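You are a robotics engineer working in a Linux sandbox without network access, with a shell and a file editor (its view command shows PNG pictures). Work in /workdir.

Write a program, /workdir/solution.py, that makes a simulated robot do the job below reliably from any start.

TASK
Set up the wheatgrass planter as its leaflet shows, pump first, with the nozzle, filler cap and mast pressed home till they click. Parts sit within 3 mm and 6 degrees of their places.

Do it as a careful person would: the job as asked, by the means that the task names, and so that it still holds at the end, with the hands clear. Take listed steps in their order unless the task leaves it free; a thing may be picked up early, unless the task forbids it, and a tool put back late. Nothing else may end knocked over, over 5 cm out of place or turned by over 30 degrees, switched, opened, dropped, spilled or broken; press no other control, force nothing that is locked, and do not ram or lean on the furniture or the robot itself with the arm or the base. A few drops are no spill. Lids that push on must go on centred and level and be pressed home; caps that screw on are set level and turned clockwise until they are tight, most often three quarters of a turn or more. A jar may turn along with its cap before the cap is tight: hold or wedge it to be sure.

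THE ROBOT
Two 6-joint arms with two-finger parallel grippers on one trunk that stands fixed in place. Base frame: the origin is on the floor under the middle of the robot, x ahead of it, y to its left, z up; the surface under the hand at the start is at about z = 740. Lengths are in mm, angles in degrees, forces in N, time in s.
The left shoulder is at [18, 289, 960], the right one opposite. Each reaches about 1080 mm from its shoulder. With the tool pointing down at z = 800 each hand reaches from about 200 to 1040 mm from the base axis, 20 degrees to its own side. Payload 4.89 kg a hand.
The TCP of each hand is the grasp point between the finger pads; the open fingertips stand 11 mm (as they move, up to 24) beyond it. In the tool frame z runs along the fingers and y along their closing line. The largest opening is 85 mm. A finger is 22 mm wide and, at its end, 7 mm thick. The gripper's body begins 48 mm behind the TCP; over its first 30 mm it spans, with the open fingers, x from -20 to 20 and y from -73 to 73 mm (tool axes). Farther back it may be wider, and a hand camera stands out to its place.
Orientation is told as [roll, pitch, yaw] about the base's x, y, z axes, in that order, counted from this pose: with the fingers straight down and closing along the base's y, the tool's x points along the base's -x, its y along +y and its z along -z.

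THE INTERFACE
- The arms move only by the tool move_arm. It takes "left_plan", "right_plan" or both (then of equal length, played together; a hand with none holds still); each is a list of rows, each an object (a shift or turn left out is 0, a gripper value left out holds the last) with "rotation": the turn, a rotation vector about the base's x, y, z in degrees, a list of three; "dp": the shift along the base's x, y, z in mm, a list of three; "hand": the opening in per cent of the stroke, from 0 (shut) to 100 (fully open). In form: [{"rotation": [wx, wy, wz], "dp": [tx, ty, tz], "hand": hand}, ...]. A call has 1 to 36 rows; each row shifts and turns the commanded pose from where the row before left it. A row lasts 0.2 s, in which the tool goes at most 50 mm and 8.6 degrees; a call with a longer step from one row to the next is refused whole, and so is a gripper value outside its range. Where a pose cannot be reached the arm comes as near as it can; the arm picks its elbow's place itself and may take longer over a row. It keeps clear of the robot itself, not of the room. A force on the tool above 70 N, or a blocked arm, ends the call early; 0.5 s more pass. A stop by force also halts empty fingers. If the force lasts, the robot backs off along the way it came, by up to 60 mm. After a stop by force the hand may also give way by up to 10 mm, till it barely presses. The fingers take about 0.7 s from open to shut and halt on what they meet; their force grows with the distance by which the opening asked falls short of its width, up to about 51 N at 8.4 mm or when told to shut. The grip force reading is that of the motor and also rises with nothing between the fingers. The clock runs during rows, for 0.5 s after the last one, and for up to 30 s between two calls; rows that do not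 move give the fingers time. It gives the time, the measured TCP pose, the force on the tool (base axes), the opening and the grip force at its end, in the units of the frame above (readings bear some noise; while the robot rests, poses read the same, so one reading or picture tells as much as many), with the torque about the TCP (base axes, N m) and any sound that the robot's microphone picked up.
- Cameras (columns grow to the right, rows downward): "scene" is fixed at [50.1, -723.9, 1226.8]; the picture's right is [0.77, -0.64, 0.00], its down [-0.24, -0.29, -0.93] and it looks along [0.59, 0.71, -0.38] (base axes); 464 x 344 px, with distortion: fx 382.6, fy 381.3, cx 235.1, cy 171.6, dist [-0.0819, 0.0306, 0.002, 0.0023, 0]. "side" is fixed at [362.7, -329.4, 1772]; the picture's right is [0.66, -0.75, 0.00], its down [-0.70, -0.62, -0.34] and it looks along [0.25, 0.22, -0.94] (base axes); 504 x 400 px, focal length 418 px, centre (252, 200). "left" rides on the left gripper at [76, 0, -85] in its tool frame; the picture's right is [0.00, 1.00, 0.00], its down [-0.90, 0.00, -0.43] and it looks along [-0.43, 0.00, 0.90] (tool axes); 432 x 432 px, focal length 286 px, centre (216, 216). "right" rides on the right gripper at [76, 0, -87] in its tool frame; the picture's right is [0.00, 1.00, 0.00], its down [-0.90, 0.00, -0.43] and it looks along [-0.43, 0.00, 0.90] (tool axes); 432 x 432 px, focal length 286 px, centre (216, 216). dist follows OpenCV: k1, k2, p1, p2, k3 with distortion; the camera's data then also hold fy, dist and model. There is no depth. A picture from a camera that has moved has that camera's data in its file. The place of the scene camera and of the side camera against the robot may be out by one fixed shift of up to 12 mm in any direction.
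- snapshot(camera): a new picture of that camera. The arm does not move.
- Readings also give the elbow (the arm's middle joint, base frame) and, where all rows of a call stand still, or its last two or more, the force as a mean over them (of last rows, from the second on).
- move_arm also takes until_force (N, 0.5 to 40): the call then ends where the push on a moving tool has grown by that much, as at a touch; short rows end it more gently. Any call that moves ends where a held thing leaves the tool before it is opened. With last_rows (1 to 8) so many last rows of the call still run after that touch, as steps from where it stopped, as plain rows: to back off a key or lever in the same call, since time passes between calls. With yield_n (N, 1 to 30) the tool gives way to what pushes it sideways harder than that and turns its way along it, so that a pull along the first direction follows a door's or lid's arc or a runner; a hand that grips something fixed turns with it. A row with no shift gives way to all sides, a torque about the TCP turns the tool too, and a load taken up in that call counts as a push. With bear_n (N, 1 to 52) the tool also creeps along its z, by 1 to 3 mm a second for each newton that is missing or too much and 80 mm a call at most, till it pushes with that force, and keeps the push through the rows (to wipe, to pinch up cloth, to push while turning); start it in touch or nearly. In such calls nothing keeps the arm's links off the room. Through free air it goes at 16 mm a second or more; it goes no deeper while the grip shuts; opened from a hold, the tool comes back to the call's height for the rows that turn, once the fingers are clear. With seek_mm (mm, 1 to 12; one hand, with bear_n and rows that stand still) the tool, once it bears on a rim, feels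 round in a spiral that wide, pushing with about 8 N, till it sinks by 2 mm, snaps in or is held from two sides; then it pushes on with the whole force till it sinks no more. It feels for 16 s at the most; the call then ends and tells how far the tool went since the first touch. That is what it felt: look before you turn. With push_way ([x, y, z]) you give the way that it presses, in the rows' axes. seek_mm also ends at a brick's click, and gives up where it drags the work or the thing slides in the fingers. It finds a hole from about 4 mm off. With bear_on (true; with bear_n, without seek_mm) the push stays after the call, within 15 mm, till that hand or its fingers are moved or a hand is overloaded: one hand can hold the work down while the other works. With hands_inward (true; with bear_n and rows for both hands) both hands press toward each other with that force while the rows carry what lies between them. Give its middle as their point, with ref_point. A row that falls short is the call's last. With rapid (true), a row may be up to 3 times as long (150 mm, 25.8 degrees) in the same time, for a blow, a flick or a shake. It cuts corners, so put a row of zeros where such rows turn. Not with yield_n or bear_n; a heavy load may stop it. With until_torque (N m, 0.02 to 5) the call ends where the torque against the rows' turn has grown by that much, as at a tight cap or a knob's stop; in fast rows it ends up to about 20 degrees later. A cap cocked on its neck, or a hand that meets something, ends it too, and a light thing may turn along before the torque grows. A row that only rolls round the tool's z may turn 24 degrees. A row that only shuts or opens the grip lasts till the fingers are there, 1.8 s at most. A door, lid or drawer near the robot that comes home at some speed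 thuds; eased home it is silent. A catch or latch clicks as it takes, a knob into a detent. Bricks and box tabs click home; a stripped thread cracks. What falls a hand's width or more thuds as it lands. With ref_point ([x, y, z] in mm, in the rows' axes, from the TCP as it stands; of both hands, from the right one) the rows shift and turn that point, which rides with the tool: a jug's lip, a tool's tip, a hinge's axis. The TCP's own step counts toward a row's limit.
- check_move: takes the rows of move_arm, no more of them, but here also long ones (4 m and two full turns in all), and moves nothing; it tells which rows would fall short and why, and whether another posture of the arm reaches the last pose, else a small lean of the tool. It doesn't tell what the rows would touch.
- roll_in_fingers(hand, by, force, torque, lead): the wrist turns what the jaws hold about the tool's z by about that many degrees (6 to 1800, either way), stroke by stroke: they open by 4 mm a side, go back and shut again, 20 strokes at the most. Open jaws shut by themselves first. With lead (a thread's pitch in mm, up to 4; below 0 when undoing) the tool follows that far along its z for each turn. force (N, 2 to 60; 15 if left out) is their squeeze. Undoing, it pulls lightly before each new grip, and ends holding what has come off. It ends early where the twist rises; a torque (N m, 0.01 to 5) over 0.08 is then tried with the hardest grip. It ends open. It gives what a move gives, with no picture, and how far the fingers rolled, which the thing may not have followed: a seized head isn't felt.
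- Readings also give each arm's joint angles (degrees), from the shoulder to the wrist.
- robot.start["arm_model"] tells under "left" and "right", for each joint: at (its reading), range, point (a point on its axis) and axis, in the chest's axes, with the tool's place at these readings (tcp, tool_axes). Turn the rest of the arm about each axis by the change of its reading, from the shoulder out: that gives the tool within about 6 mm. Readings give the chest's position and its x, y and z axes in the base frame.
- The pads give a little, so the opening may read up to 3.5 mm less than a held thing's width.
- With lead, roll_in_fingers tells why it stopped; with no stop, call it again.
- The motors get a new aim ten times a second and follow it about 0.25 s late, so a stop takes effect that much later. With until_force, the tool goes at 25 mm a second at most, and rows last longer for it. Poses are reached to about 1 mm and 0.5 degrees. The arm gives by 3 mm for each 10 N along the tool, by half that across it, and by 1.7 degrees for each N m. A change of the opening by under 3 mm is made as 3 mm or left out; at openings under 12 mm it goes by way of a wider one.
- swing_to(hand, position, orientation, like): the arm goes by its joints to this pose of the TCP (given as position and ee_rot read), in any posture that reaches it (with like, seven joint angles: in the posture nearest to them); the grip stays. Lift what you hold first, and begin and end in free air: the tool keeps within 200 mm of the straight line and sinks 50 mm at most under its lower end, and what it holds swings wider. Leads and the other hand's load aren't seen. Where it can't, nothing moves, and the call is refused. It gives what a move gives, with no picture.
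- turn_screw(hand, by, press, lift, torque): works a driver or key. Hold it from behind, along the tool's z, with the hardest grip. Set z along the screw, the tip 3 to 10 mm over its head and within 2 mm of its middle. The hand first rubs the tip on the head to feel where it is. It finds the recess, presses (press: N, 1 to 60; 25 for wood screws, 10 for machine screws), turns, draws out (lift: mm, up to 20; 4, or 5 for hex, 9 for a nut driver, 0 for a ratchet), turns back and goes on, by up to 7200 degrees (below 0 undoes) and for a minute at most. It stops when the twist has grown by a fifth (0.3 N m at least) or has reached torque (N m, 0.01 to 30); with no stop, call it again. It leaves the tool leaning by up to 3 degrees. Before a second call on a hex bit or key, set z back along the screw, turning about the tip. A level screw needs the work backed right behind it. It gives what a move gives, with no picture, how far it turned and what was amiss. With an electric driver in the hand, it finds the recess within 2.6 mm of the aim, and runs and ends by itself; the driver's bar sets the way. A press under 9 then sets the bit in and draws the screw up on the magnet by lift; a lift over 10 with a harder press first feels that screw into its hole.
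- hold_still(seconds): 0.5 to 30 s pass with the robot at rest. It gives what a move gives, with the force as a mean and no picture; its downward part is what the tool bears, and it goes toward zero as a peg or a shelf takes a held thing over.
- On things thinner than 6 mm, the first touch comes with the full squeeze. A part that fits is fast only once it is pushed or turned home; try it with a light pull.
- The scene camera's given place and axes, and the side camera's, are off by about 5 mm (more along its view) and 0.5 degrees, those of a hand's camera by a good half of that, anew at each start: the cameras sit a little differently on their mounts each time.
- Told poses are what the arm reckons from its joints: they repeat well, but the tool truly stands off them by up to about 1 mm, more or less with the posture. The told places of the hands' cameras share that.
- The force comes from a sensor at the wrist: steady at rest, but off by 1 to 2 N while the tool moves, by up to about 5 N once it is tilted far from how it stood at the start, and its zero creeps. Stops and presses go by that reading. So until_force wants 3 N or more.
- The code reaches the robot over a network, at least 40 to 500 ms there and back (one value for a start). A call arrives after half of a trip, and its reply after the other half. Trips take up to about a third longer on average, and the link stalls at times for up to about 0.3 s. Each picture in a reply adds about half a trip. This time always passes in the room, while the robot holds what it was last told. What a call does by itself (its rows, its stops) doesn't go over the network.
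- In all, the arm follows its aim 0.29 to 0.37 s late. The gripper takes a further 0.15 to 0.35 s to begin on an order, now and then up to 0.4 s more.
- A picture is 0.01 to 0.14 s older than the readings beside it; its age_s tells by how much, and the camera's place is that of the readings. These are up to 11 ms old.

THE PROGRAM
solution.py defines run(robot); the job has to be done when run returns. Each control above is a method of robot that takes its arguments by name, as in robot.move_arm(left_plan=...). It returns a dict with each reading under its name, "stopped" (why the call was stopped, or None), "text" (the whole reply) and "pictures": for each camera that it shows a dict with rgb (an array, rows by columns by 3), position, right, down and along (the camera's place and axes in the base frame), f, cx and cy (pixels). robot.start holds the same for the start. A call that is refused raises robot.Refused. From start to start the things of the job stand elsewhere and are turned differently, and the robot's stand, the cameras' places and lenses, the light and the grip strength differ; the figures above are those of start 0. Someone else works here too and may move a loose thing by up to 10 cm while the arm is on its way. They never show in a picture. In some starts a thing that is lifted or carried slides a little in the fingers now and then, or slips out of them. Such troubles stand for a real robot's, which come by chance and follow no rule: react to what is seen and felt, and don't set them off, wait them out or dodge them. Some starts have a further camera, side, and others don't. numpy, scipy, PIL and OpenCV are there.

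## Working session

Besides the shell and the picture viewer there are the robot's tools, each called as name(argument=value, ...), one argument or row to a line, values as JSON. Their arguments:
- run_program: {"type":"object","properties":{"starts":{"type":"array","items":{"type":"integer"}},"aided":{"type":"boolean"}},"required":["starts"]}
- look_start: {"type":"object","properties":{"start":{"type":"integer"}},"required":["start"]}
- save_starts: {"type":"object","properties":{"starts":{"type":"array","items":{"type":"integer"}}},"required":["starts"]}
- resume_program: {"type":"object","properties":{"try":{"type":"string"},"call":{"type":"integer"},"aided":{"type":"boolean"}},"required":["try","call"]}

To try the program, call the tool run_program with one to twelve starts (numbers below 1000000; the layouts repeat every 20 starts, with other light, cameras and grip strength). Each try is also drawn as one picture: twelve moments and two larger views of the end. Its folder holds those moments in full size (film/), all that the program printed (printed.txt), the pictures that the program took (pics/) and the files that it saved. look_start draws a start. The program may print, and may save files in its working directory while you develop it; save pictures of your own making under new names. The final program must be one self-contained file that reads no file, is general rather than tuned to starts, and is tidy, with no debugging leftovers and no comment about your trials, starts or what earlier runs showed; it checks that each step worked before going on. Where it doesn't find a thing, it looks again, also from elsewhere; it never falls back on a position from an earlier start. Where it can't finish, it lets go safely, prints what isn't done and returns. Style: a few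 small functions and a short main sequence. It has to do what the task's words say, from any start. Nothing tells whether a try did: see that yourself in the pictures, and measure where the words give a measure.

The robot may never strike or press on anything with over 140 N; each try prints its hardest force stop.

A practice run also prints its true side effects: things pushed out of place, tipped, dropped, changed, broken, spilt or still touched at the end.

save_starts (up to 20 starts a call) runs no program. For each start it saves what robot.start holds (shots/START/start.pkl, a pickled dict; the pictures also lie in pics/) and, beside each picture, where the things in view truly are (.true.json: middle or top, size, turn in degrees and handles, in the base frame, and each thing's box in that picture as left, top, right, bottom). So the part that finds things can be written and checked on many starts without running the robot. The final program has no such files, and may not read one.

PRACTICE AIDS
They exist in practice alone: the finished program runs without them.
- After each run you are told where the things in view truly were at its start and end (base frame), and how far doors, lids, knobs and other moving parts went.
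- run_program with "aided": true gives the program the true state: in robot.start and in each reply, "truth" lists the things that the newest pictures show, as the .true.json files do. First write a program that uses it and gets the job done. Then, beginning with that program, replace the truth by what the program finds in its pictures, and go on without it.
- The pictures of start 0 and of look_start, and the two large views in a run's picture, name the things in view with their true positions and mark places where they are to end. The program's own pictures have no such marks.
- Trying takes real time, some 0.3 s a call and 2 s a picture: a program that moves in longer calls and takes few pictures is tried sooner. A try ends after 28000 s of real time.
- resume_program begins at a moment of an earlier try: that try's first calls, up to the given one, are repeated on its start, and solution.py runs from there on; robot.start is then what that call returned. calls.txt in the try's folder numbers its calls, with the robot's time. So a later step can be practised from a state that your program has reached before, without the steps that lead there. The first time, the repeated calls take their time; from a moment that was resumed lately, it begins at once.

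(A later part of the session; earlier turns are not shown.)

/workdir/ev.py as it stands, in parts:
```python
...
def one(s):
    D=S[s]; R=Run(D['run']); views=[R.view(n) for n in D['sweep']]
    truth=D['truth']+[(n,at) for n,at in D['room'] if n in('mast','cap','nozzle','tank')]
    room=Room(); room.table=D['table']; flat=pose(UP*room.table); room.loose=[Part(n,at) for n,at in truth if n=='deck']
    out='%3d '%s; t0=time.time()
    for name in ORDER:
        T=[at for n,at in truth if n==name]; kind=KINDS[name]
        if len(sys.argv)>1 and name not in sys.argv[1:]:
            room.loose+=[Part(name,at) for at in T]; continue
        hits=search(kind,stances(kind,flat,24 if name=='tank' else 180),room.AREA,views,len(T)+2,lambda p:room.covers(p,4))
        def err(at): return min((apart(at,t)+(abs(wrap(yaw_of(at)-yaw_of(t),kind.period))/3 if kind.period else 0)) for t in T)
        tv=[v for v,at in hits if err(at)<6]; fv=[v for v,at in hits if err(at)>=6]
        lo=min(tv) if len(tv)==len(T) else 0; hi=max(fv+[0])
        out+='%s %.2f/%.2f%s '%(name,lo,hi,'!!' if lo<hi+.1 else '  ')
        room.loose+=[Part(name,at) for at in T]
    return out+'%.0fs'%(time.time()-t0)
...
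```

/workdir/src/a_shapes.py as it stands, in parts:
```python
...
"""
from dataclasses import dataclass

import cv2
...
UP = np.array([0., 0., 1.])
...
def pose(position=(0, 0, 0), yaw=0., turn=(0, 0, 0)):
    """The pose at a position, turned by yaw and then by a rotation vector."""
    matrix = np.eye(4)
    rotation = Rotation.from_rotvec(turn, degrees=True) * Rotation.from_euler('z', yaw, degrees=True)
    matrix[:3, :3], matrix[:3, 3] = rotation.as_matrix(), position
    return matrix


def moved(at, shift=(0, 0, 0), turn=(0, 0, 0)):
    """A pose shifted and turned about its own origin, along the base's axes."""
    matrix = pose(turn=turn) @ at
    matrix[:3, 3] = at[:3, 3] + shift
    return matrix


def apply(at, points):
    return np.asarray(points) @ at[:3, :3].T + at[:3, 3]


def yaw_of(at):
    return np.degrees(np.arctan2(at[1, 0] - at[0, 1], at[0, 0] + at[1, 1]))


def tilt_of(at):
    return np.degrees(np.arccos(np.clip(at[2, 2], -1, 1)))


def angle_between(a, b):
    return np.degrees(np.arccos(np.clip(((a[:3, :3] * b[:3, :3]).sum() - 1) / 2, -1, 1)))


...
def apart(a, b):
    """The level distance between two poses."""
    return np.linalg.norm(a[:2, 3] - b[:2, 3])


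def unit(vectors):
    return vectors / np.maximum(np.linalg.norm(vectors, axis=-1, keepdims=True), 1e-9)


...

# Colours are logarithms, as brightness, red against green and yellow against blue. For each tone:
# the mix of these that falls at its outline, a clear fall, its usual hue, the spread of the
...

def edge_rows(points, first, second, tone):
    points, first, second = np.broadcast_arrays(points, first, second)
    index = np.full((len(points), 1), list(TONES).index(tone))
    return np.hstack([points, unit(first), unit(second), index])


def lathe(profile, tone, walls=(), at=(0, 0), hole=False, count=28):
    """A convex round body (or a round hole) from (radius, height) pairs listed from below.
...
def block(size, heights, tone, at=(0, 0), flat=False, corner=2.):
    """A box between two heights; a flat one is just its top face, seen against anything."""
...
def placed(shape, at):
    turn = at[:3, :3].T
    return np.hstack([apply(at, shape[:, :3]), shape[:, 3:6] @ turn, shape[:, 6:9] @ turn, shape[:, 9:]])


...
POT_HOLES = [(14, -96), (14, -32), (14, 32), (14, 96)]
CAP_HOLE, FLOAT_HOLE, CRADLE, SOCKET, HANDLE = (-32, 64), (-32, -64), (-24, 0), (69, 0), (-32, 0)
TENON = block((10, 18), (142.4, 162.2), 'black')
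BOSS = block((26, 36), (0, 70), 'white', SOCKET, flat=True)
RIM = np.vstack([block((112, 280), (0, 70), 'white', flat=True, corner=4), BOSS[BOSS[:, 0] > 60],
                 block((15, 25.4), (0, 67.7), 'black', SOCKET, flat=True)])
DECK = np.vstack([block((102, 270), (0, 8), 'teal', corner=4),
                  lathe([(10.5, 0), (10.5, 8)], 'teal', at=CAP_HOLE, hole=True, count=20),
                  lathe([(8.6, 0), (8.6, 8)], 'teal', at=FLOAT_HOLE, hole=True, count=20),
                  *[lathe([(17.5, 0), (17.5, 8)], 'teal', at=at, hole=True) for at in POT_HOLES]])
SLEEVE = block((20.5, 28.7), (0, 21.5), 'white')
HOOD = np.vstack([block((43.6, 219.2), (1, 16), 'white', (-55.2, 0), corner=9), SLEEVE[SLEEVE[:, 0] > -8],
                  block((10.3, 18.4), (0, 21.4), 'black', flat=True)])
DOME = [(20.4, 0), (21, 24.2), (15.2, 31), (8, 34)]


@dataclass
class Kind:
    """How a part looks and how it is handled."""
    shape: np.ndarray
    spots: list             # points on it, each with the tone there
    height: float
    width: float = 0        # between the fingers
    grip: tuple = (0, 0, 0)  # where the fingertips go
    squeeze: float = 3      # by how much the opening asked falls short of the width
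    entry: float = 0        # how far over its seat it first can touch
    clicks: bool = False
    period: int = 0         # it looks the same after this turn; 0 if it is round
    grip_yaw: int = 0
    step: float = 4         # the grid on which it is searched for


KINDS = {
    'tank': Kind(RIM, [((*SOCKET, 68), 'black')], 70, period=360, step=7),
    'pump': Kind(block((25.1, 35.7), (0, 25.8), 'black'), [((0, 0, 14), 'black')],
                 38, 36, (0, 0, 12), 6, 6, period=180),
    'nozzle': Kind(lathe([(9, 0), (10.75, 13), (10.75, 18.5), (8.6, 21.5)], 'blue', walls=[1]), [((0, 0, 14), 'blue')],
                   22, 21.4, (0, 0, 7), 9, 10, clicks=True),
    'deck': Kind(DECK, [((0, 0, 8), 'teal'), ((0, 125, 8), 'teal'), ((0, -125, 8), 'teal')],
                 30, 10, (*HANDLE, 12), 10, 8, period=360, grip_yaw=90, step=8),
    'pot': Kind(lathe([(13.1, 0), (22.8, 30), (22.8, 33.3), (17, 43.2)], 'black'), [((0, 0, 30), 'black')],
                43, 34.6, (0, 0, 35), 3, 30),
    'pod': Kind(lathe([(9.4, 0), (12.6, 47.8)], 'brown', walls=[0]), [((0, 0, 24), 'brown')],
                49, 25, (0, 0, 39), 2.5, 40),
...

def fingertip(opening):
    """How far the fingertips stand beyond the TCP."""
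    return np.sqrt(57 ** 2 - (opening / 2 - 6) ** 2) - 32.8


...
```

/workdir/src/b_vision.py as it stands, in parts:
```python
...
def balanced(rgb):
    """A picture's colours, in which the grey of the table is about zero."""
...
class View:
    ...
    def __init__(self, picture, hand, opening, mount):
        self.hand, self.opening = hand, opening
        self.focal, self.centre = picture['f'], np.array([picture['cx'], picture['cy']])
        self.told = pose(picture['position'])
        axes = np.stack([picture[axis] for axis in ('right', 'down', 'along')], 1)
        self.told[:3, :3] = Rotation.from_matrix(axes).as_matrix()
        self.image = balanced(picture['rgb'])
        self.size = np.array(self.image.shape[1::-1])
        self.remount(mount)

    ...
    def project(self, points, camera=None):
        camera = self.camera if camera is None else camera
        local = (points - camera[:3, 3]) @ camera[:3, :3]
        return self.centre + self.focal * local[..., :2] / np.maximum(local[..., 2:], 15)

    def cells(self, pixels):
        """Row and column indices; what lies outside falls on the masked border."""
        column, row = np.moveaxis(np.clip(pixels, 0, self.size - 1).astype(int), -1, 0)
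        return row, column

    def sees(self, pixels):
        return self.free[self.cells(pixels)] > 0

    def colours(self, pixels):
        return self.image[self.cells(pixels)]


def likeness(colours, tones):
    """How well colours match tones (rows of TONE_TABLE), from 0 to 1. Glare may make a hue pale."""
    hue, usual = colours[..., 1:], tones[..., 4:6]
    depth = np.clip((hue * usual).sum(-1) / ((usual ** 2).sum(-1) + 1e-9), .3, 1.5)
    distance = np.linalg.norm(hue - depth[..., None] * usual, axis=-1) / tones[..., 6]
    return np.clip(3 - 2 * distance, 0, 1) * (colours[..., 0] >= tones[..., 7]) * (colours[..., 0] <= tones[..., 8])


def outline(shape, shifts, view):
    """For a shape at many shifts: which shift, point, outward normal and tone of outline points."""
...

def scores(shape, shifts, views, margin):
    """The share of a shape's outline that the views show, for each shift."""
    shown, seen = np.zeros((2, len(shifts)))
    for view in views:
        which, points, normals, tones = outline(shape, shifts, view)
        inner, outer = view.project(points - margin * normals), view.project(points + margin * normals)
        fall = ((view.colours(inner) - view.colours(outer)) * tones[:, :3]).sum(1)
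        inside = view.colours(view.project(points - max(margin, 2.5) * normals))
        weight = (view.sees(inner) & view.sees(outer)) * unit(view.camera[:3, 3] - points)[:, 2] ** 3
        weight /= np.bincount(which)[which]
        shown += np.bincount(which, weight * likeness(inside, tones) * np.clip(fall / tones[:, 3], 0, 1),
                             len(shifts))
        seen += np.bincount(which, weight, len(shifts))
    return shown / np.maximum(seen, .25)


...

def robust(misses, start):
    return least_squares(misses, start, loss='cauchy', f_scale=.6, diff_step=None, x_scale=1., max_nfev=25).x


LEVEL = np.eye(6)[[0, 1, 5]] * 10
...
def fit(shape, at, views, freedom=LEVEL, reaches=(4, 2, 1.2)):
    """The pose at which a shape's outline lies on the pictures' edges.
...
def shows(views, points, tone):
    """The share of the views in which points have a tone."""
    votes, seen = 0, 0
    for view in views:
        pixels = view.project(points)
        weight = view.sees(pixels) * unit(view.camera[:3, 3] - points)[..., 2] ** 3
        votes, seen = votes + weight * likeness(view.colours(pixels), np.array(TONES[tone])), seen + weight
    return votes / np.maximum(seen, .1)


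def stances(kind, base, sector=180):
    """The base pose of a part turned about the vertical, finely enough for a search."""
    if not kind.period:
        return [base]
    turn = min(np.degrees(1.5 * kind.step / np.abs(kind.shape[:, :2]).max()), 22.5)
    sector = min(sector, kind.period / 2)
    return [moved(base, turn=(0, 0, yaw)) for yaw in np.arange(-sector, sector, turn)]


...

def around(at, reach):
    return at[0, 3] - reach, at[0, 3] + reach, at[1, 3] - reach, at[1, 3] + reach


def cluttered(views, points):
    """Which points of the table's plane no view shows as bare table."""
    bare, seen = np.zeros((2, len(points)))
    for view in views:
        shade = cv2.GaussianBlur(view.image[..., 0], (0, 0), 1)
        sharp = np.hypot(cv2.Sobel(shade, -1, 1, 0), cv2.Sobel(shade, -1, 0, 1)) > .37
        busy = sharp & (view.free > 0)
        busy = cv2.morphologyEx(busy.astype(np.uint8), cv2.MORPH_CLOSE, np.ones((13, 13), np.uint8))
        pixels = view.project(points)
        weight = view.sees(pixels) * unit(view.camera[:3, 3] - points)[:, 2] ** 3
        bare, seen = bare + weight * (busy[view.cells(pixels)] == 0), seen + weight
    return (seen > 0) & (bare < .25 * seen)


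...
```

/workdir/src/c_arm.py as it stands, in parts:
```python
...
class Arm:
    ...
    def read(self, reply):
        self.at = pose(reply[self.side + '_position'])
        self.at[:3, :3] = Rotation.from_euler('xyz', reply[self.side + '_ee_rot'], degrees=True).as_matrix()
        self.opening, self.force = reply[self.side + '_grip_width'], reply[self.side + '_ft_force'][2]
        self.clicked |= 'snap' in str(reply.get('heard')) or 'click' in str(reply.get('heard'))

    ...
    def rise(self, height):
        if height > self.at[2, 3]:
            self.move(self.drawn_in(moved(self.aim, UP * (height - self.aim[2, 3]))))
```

View /workdir/v/a.png

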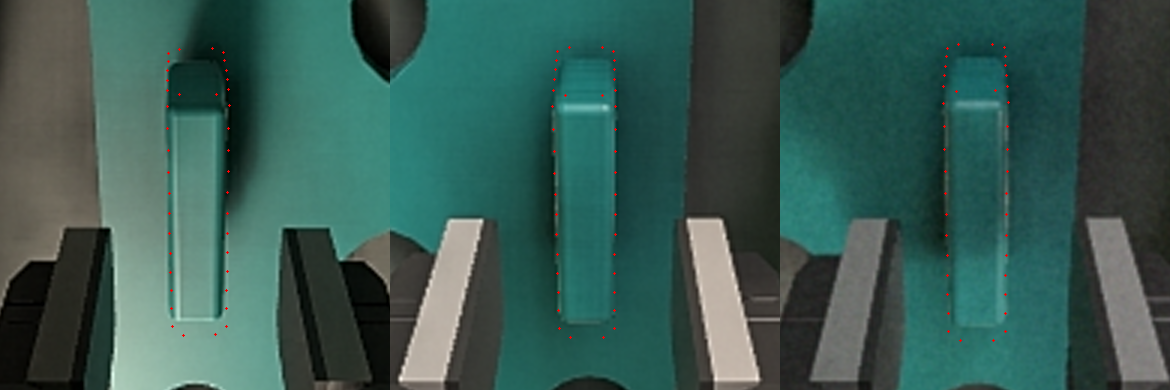

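```bash
cd /workdir && rm -rf src_v2 && cp -r src src_v2 && python3 - <<'E'
s=open('src/a_shapes.py').read()
s=s.replace("from dataclasses import dataclass\n","from dataclasses import dataclass, field\n")
a=s.index("# Colours are logarithms"); b=s.index("def edge_rows")
s=s[:a]+'''# Colours are logarithms: brightness, red against green and yellow against blue. For each tone:
# the mix of these that falls at its outline, a clear fall, its usual hue, the spread of the hue,
# its range of brightness, and whether a gleam may turn the fall into a rise.
TONES = {
    'black': (-1, 0, 0, .25, 0, 0, .08, -9, -.1, 0),
    'glossy': (-1, 0, 0, .25, 0, 0, .08, -9, .1, 1),
    'metal': (-1, 0, 0, .25, 0, 0, .15, -9, 9, 1),
    'white': (1, 0, 0, .18, 0, 0, .08, -.25, 9, 0),
    'clear': (.12, -1, -1, .06, -.06, -.045, .05, -.7, 9, 0),
    'milky': (1, .67, .33, .22, -.15, -.09, .1, -.7, 9, 0),
    'brown': (-.2, 1, 1, .2, .17, .21, .06, -9, .3, 0),
    'warm': (0, 1, 1, .16, .2, .25, .1, -9, 9, 0),
    'red': (0, 1, .5, .4, .95, .58, .12, -9, 9, 0),
    'yellow': (.1, 0, 1, .25, .14, 1.05, .12, -9, 9, 0),
    'blue': (0, -.5, -1, .3, -.42, -.74, .1, -9, 9, 0),
    'teal': (0, -1, -.5, .3, -.77, -.4, .12, -9, 9, 0),
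}
TONE_TABLE = np.array(list(TONES.values()), np.float32)


'''+s[b:]
a=s.index("TENON = "); b=s.index("def fingertip")
s=s[:a]+'''BOSS = block((26, 36), (0, 70), 'white', SOCKET, flat=True)
RIM = np.vstack([block((112, 280), (0, 70), 'white', flat=True, corner=4), BOSS[BOSS[:, 0] > 60],
                 block((15, 25.4), (0, 67.7), 'black', SOCKET, flat=True)])
DECK = np.vstack([block((102, 270), (0, 8), 'teal', corner=4),
                  lathe([(10.5, 0), (10.5, 8)], 'teal', at=CAP_HOLE, hole=True, count=20),
                  lathe([(8.6, 0), (8.6, 8)], 'teal', at=FLOAT_HOLE, hole=True, count=20),
                  *[lathe([(17.5, 0), (17.5, 8)], 'teal', at=at, hole=True) for at in POT_HOLES]])
SLEEVE = block((20.5, 28.7), (0, 21.5), 'white')
HOOD = np.vstack([block((43.6, 219.2), (1, 16), 'white', (-55.2, 0), corner=9), SLEEVE[SLEEVE[:, 0] > -8],
                  block((10.3, 18.4), (0, 21.4), 'black', flat=True)])
PUMP = block((25.1, 35.7), (0, 25.8), 'glossy')
NOZZLE = lathe([(9, 0), (10.75, 13), (10.75, 18.5), (8.6, 21.5)], 'blue', walls=[1])
POT = lathe([(13.1, 0), (22.8, 30), (22.8, 33.3), (17, 43.2)], 'black')
POD = lathe([(9.4, 0), (12.6, 47.8)], 'brown', walls=[0])
DOME_PROFILE = [(20.4, 0), (21, 24.2), (15.2, 31), (8, 34)]
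DOME = lathe(DOME_PROFILE, 'clear', walls=[0, 1])
FLOAT_HEAD = lathe([(11.15, 38.7), (11.15, 52.6)], 'red', walls=[0])
CAP_HEAD = lathe([(13.8, 7.9), (13.8, 21.3)], 'yellow', walls=[0])
TENON = block((10, 18), (142.4, 162.2), 'black')


def between_heights(shape, low, high):
    return shape[(shape[:, 2] >= low) & (shape[:, 2] <= high)]


@dataclass
class Kind:
    """How a part looks and how it is handled."""
    shape: np.ndarray
    spots: list             # points in it, each with the tone there
    height: float
    width: float = 0        # between the fingers
    grip: tuple = (0, 0, 0)  # where the fingertips go
    squeeze: float = 3      # by how much the opening asked falls short of the width
    entry: float = 0        # how far over its seat it first can touch
    clicks: bool = False
    period: int = 0         # it looks the same after this turn; 0 if it is round
    step: float = 4         # the grid on which it is searched for


KINDS = {
    'tank': Kind(RIM, [((*SOCKET, 68), 'black')], 70, period=360, step=7),
    'deck': Kind(DECK, [((0, 0, 8), 'teal'), ((0, 125, 8), 'teal'), ((0, -125, 8), 'teal')],
                 30, 44, (*HANDLE, 12), 10, 8, period=360, step=8),
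    'mast': Kind(np.vstack([TENON, block((48, 48), (0, 6), 'black', corner=6)]), [((0, 0, 157), 'black')],
                 162, 24, (0, 0, 105), 9, 44, clicks=True, period=180),
    'hood': Kind(HOOD, [((0, 0, 19), 'black'), ((-55, 60, 16), 'white'), ((-55, -60, 16), 'white')],
                 21, 29, (0, 0, 3), 9, 20, period=360, step=6),
    'pot': Kind(POT, [((0, 0, 30), 'black')], 43, 34.6, (0, 0, 35), 3, 30),
    'pod': Kind(POD, [((0, 0, 24), 'brown')], 49, 25, (0, 0, 39), 2.5, 40),
    'dome': Kind(DOME, [((0, 0, 18), 'clear')], 34, 41.4, (0, 0, 10), 3, 10),
    'float': Kind(FLOAT_HEAD, [((0, 0, 46), 'red')], 54, 22.4, (0, 0, 41), 4, 38),
    'cap': Kind(CAP_HEAD, [((0, 0, 15), 'yellow')], 23, 28.5, (0, 0, 11), 9, 8, clicks=True),
    'nozzle': Kind(NOZZLE, [((0, 0, 14), 'blue')], 22, 21.4, (0, 0, 7), 9, 10, clicks=True),
    'pump': Kind(PUMP, [((0, 0, 13), 'black')], 38, 36, (0, 0, 12), 6, 6, period=180),
}

# What shows of a part in its seat, where that is not its whole shape.
SEATED = {
    'pump': block((25.1, 35.7), (0, 25.8), 'glossy', flat=True),
    'pot': lathe([(22.8, 30), (22.8, 33.3), (17, 43.2)], 'black'),
    'pod': lathe([(12.3, 46), (12.3, 47.8)], 'warm'),
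    'dome': lathe(DOME_PROFILE, 'milky', walls=[0, 1]),
    'mast': TENON,
}

# For a part that has fallen over: the tilts at which it rests, the height at which it is taken
# and its shape as seen from the side.
FALLEN = {
    'pump': ((90,), 13, np.vstack([PUMP, between_heights(lathe([(4, 25), (4, 38)], 'glossy', [0]), 26, 38)])),
    'nozzle': ((84, 180), 14, np.vstack([NOZZLE, between_heights(lathe([(9, 0), (9, 12)], 'blue', [0]), 1, 11)])),
    'pot': ((72, 180), 31, np.vstack([POT, between_heights(lathe([(13.1, 0), (16.5, 30)], 'black', [0]), 1, 29),
                                      between_heights(lathe([(17.2, 34), (17.2, 43)], 'black', [0]), 35, 42)])),
    'pod': ((86, 180), 30, POD),
    'dome': ((90, 180), 16, DOME),
    'float': ((85, 180), 43, np.vstack([FLOAT_HEAD, between_heights(lathe([(8, 0), (8, 38)], 'white', [0]), 0, 37)])),
    'cap': ((64, 90, 180), 14, np.vstack([CAP_HEAD, between_heights(lathe([(10, 0), (10, 8)], 'yellow', [0]), 0, 7)])),
    'mast': ((90,), 105, np.vstack([between_heights(TENON, 143, 163), block((14, 24), (0, 142.4), 'metal')])),
}

# The leaflet's steps: each part and its seat in the planter's frame.
STEPS = [('pump', (*CRADLE, 5)), ('nozzle', (*CRADLE, 33)), ('deck', (0, 0, 62)),
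         *[(name, (*hole, height)) for name, height in (('pot', 40), ('pod', 43), ('dome', 73)) for hole in POT_HOLES],
         ('float', (*FLOAT_HOLE, 32)), ('cap', (*CAP_HOLE, 62)), ('mast', (*SOCKET, 27.5)), ('hood', (*SOCKET, 170))]


@dataclass(eq=False)
class Part:
    name: str
    at: np.ndarray
    views: list = field(default_factory=list)   # the pictures in which it was found again

    @property
    def kind(self):
        return KINDS[self.name]

    @property
    def upright(self):
        return tilt_of(self.at) < 30

    @property
    def shape(self):
        return FALLEN[self.name][2] if 30 < tilt_of(self.at) < 150 and self.name in FALLEN else self.kind.shape

    def under(self, frame):
        """The part, with its pose taken as one within a frame."""
        return Part(self.name, frame @ self.at)

    def points(self):
        x, y, _ = self.kind.grip
        return apply(self.at, np.vstack([self.shape[:, :3], (x, y, 0), (x, y, self.kind.height)]))


def resting(name, turn):
    """The pose of a part that is turned by a rotation vector and rests on the plane z = 0."""
    part = Part(name, pose(turn=turn))
    return moved(part.at, -apply(part.at, part.kind.spots[0][0]) * (1, 1, 0) - UP * part.points()[:, 2].min()
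                 if not part.upright else (0, 0, 0))


'''+s[b:]
open('src/a_shapes.py','w').write(s)

s=open('src/b_vision.py').read()
s=s.replace("""        self.image = balanced(picture['rgb'])
""","""        self.image = balanced(picture['rgb'])
        self.detail = self.image - cv2.GaussianBlur(self.image, (0, 0), 4)     # without soft shadows
""")
a=s.index("    def cells("); b=s.index("def likeness")
s=s[:a]+'''    def sees(self, pixels):
        return sample(self.free, pixels) > 0


def sample(image, pixels):
    """An image's values at pixels; zero outside it."""
    count = pixels[..., 0].size
    grid = np.zeros((count // 500 + 1, 500, 2), np.float32)
    grid.reshape(-1, 2)[:count] = pixels.reshape(-1, 2) - .5
    values = cv2.remap(image, grid, None, cv2.INTER_LINEAR)
    return values.reshape(-1, *image.shape[2:])[:count].reshape(pixels.shape[:-1] + image.shape[2:])


'''+s[b:]
a=s.index("def scores("); b=s.index("def robust")
s=s[:a]+'''def falls(image, inner, outer, tones):
    """The fall of each tone between two pixels, as a share of a clear one."""
    fall = ((sample(image, inner) - sample(image, outer)) * tones[..., :3]).sum(-1) / tones[..., 3]
    return np.where(tones[..., 9] > 0, np.abs(fall), fall)


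def scores(shape, shifts, views, margin, strict=False):
    """The share of a shape's outline that the views show, for each shift.

    A strict score counts only edges that are sharp and run along the outline.
    """
    shown, seen = np.zeros((2, len(shifts)))
    for view in views:
        which, points, normals, tones = outline(shape, shifts, view)
        inner, outer = view.project(points - margin * normals), view.project(points + margin * normals)
        if strict:
            middle, along = (inner + outer) / 2, (outer - inner)[:, ::-1] * (.5, -.5)
            fall = 5 * falls(view.detail, inner, outer, tones)
            fall -= 7 * np.abs(falls(view.detail, middle + along, middle - along, tones))
        else:
            fall = falls(view.image, inner, outer, tones)
        fits = likeness(sample(view.image, view.project(points - 2.5 * normals) if strict else inner), tones)
        weight = (view.sees(inner) & view.sees(outer)) * unit(view.camera[:3, 3] - points)[:, 2] ** 3
        weight /= np.bincount(which)[which]
        shown += np.bincount(which, weight * fits * np.clip(fall, 0, 1), len(shifts))
        seen += np.bincount(which, weight, len(shifts))
    return shown / np.maximum(seen, min(.15 * len(views), .6))


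def score(shape, at, views):
    return scores(placed(shape, at), np.zeros((1, 3)), views, 1.3, strict=True)[0]


def edges(shape, view, reach):
    """Outline points with the pixels of the edges found near them, and their normals in the picture."""
    _, points, normals, tones = outline(shape, np.zeros((1, 3)), view)
    pixels, normals = view.project(points), unit(normals @ view.camera[:3, :2])
    widths = np.maximum(reach * view.focal / np.linalg.norm(points - view.camera[:3, 3], axis=1), 2)
    keep = view.sees(pixels + normals * widths[:, None]) & view.sees(pixels - normals * widths[:, None])
    points, pixels, normals, tones, widths = (a[keep] for a in (points, pixels, normals, tones, widths))
    if not len(points):
        return points, pixels, normals
    steps = np.arange(-widths.max() - .25, widths.max() + .5, .25)
    inner, outer = (pixels[:, None] + (steps[:, None] + shift) * normals[:, None] for shift in (-.75, .75))
    fall = falls(view.detail, inner, outer, tones[:, None])
    peaks = (fall >= np.roll(fall, 1, 1)) & (fall >= np.roll(fall, -1, 1)) & (np.abs(steps) < widths[:, None])
    merit = fall * peaks * (1 - .5 * (steps / widths[:, None]) ** 2)
    found = merit.max(1) > .15
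    return points[found], (pixels + steps[merit.argmax(1), None] * normals)[found], normals[found]


'''+s[b:]
s=s.replace("likeness(view.colours(pixels), np.array(TONES[tone]))","likeness(sample(view.image, pixels), np.array(TONES[tone]))")
s=s.replace("(busy[view.cells(pixels)] == 0)","(sample(busy, pixels) == 0)")
s=s.replace(", diff_step=None, x_scale=1., max_nfev=25",", max_nfev=25")
a=s.index("def stances("); b=s.index("def around")
s=s[:a]+'''def stances(name, height, fallen=False):
    """The ways in which a part may rest at a height, turned finely enough for a search."""
    kind = KINDS[name]
    turns = [(0, 0, 0)]
    if fallen and name in FALLEN:
        turns += [tilt * axis for tilt in FALLEN[name][0] for axis in np.eye(3)[0 if kind.period else 1:2]]
    poses = []
    for turn in turns:
        part = Part(name, moved(resting(name, turn), UP * height))
        period = kind.period if np.linalg.norm(turn) % 180 == 0 else 360
        step = min(np.degrees(1.5 * kind.step / np.abs(part.points()[:, :2]).max()), 22.5)
        poses += [pose(yaw=yaw) @ part.at for yaw in np.arange(0, max(period, 1), step)]
    return poses


def search(name, bases, area, views, count=1, taken=lambda points: np.zeros(len(points), bool)):
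    """The best scores and poses of a part: one of the base poses, shifted within an area."""
    kind = KINDS[name]
    grid = np.meshgrid(np.arange(*area[:2], kind.step), np.arange(*area[2:], kind.step), [0.])
    grid, hits, sifted = np.stack(grid, -1).reshape(-1, 3), [], {}
    grid = grid[~taken(grid)]
    for base in bases:
        shifts, key = grid, ()
        for point, tone in kind.spots:
            key += tuple(apply(base, point).round())
            if key not in sifted:
                sifted[key] = shifts[shows(views, shifts + apply(base, point), tone) > .3]
            shifts = sifted[key]
        shape = placed(Part(name, base).shape, base)
        for rows in (shape[::max(1, len(shape) // 40)], shape):
            rating = scores(rows, shifts, views, kind.step * .85)
            best = np.argsort(-rating)[:max(15, 200 * count // len(bases))]
            shifts, rating = shifts[best], rating[best]
        hits += [(value, moved(base, shift)) for value, shift in zip(rating, shifts)]
    fitted = []
    for tilt in {round(tilt_of(at)) for _, at in hits}:
        for _, at in distinct([hit for hit in hits if round(tilt_of(hit[1])) == tilt], count + 3, 6, 35):
            shape = Part(name, at).shape
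            at = fit(shape, at, views, LEVEL[:3 if kind.period or tilt % 180 else 2], (kind.step * 1.2, 2.5, 1.5))
            fitted.append((score(shape, at, views) - (.05 if tilt else 0), at))
    return distinct(fitted, count, 20, 360)


def distinct(hits, count, distance, angle):
    """The best scores and poses that differ from each other by a distance or an angle."""
    picked = []
    for value, at in sorted(hits, key=lambda hit: -hit[0]):
        if all(apart(at, other) > distance or angle_between(at, other) > angle for _, other in picked):
            picked.append((value, at))
        if len(picked) == count:
            break
    return picked


'''+s[b:]
open('src/b_vision.py','w').write(s)
s=open('ev.py').read()
s=s.replace("search(kind,stances(kind,flat,24 if name=='tank' else 180),room.AREA,views,len(T)+2","search(name,[b for b in stances(name,room.table) if name!='tank' or abs(yaw_of(b))<25],room.AREA,views,len(T)+1")
open('ev.py','w').write(s)
E
export OMP_NUM_THREADS=1 OPENBLAS_NUM_THREADS=1; python3 ev.py
```

```text
multiprocessing.pool.RemoteTraceback: 
"""
Traceback (most recent call last):
  File "/workdir/ev.py", line 14, in one
    hits=search(name,[b for b in stances(name,room.table) if name!='tank' or abs(yaw_of(b))<25],room.AREA,views,len(T)+1,lambda p:room.covers(p,4))
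                                 ~~~~~~~^^^^^^^^^^^^^^^^^
  File "solution", line 468, in stances
  File "solution", line 264, in resting
AttributeError: 'Part' object has no attribute 'upright'
"""

The above exception was the direct cause of the following exception:

Traceback (most recent call last):
  File "/workdir/ev.py", line 23, in <module>
    for l in p.imap(one,list(S)): print(l)
             ~~~~~~^^^^^^^^^^^^^
AttributeError: 'Part' object has no attribute 'upright'
```

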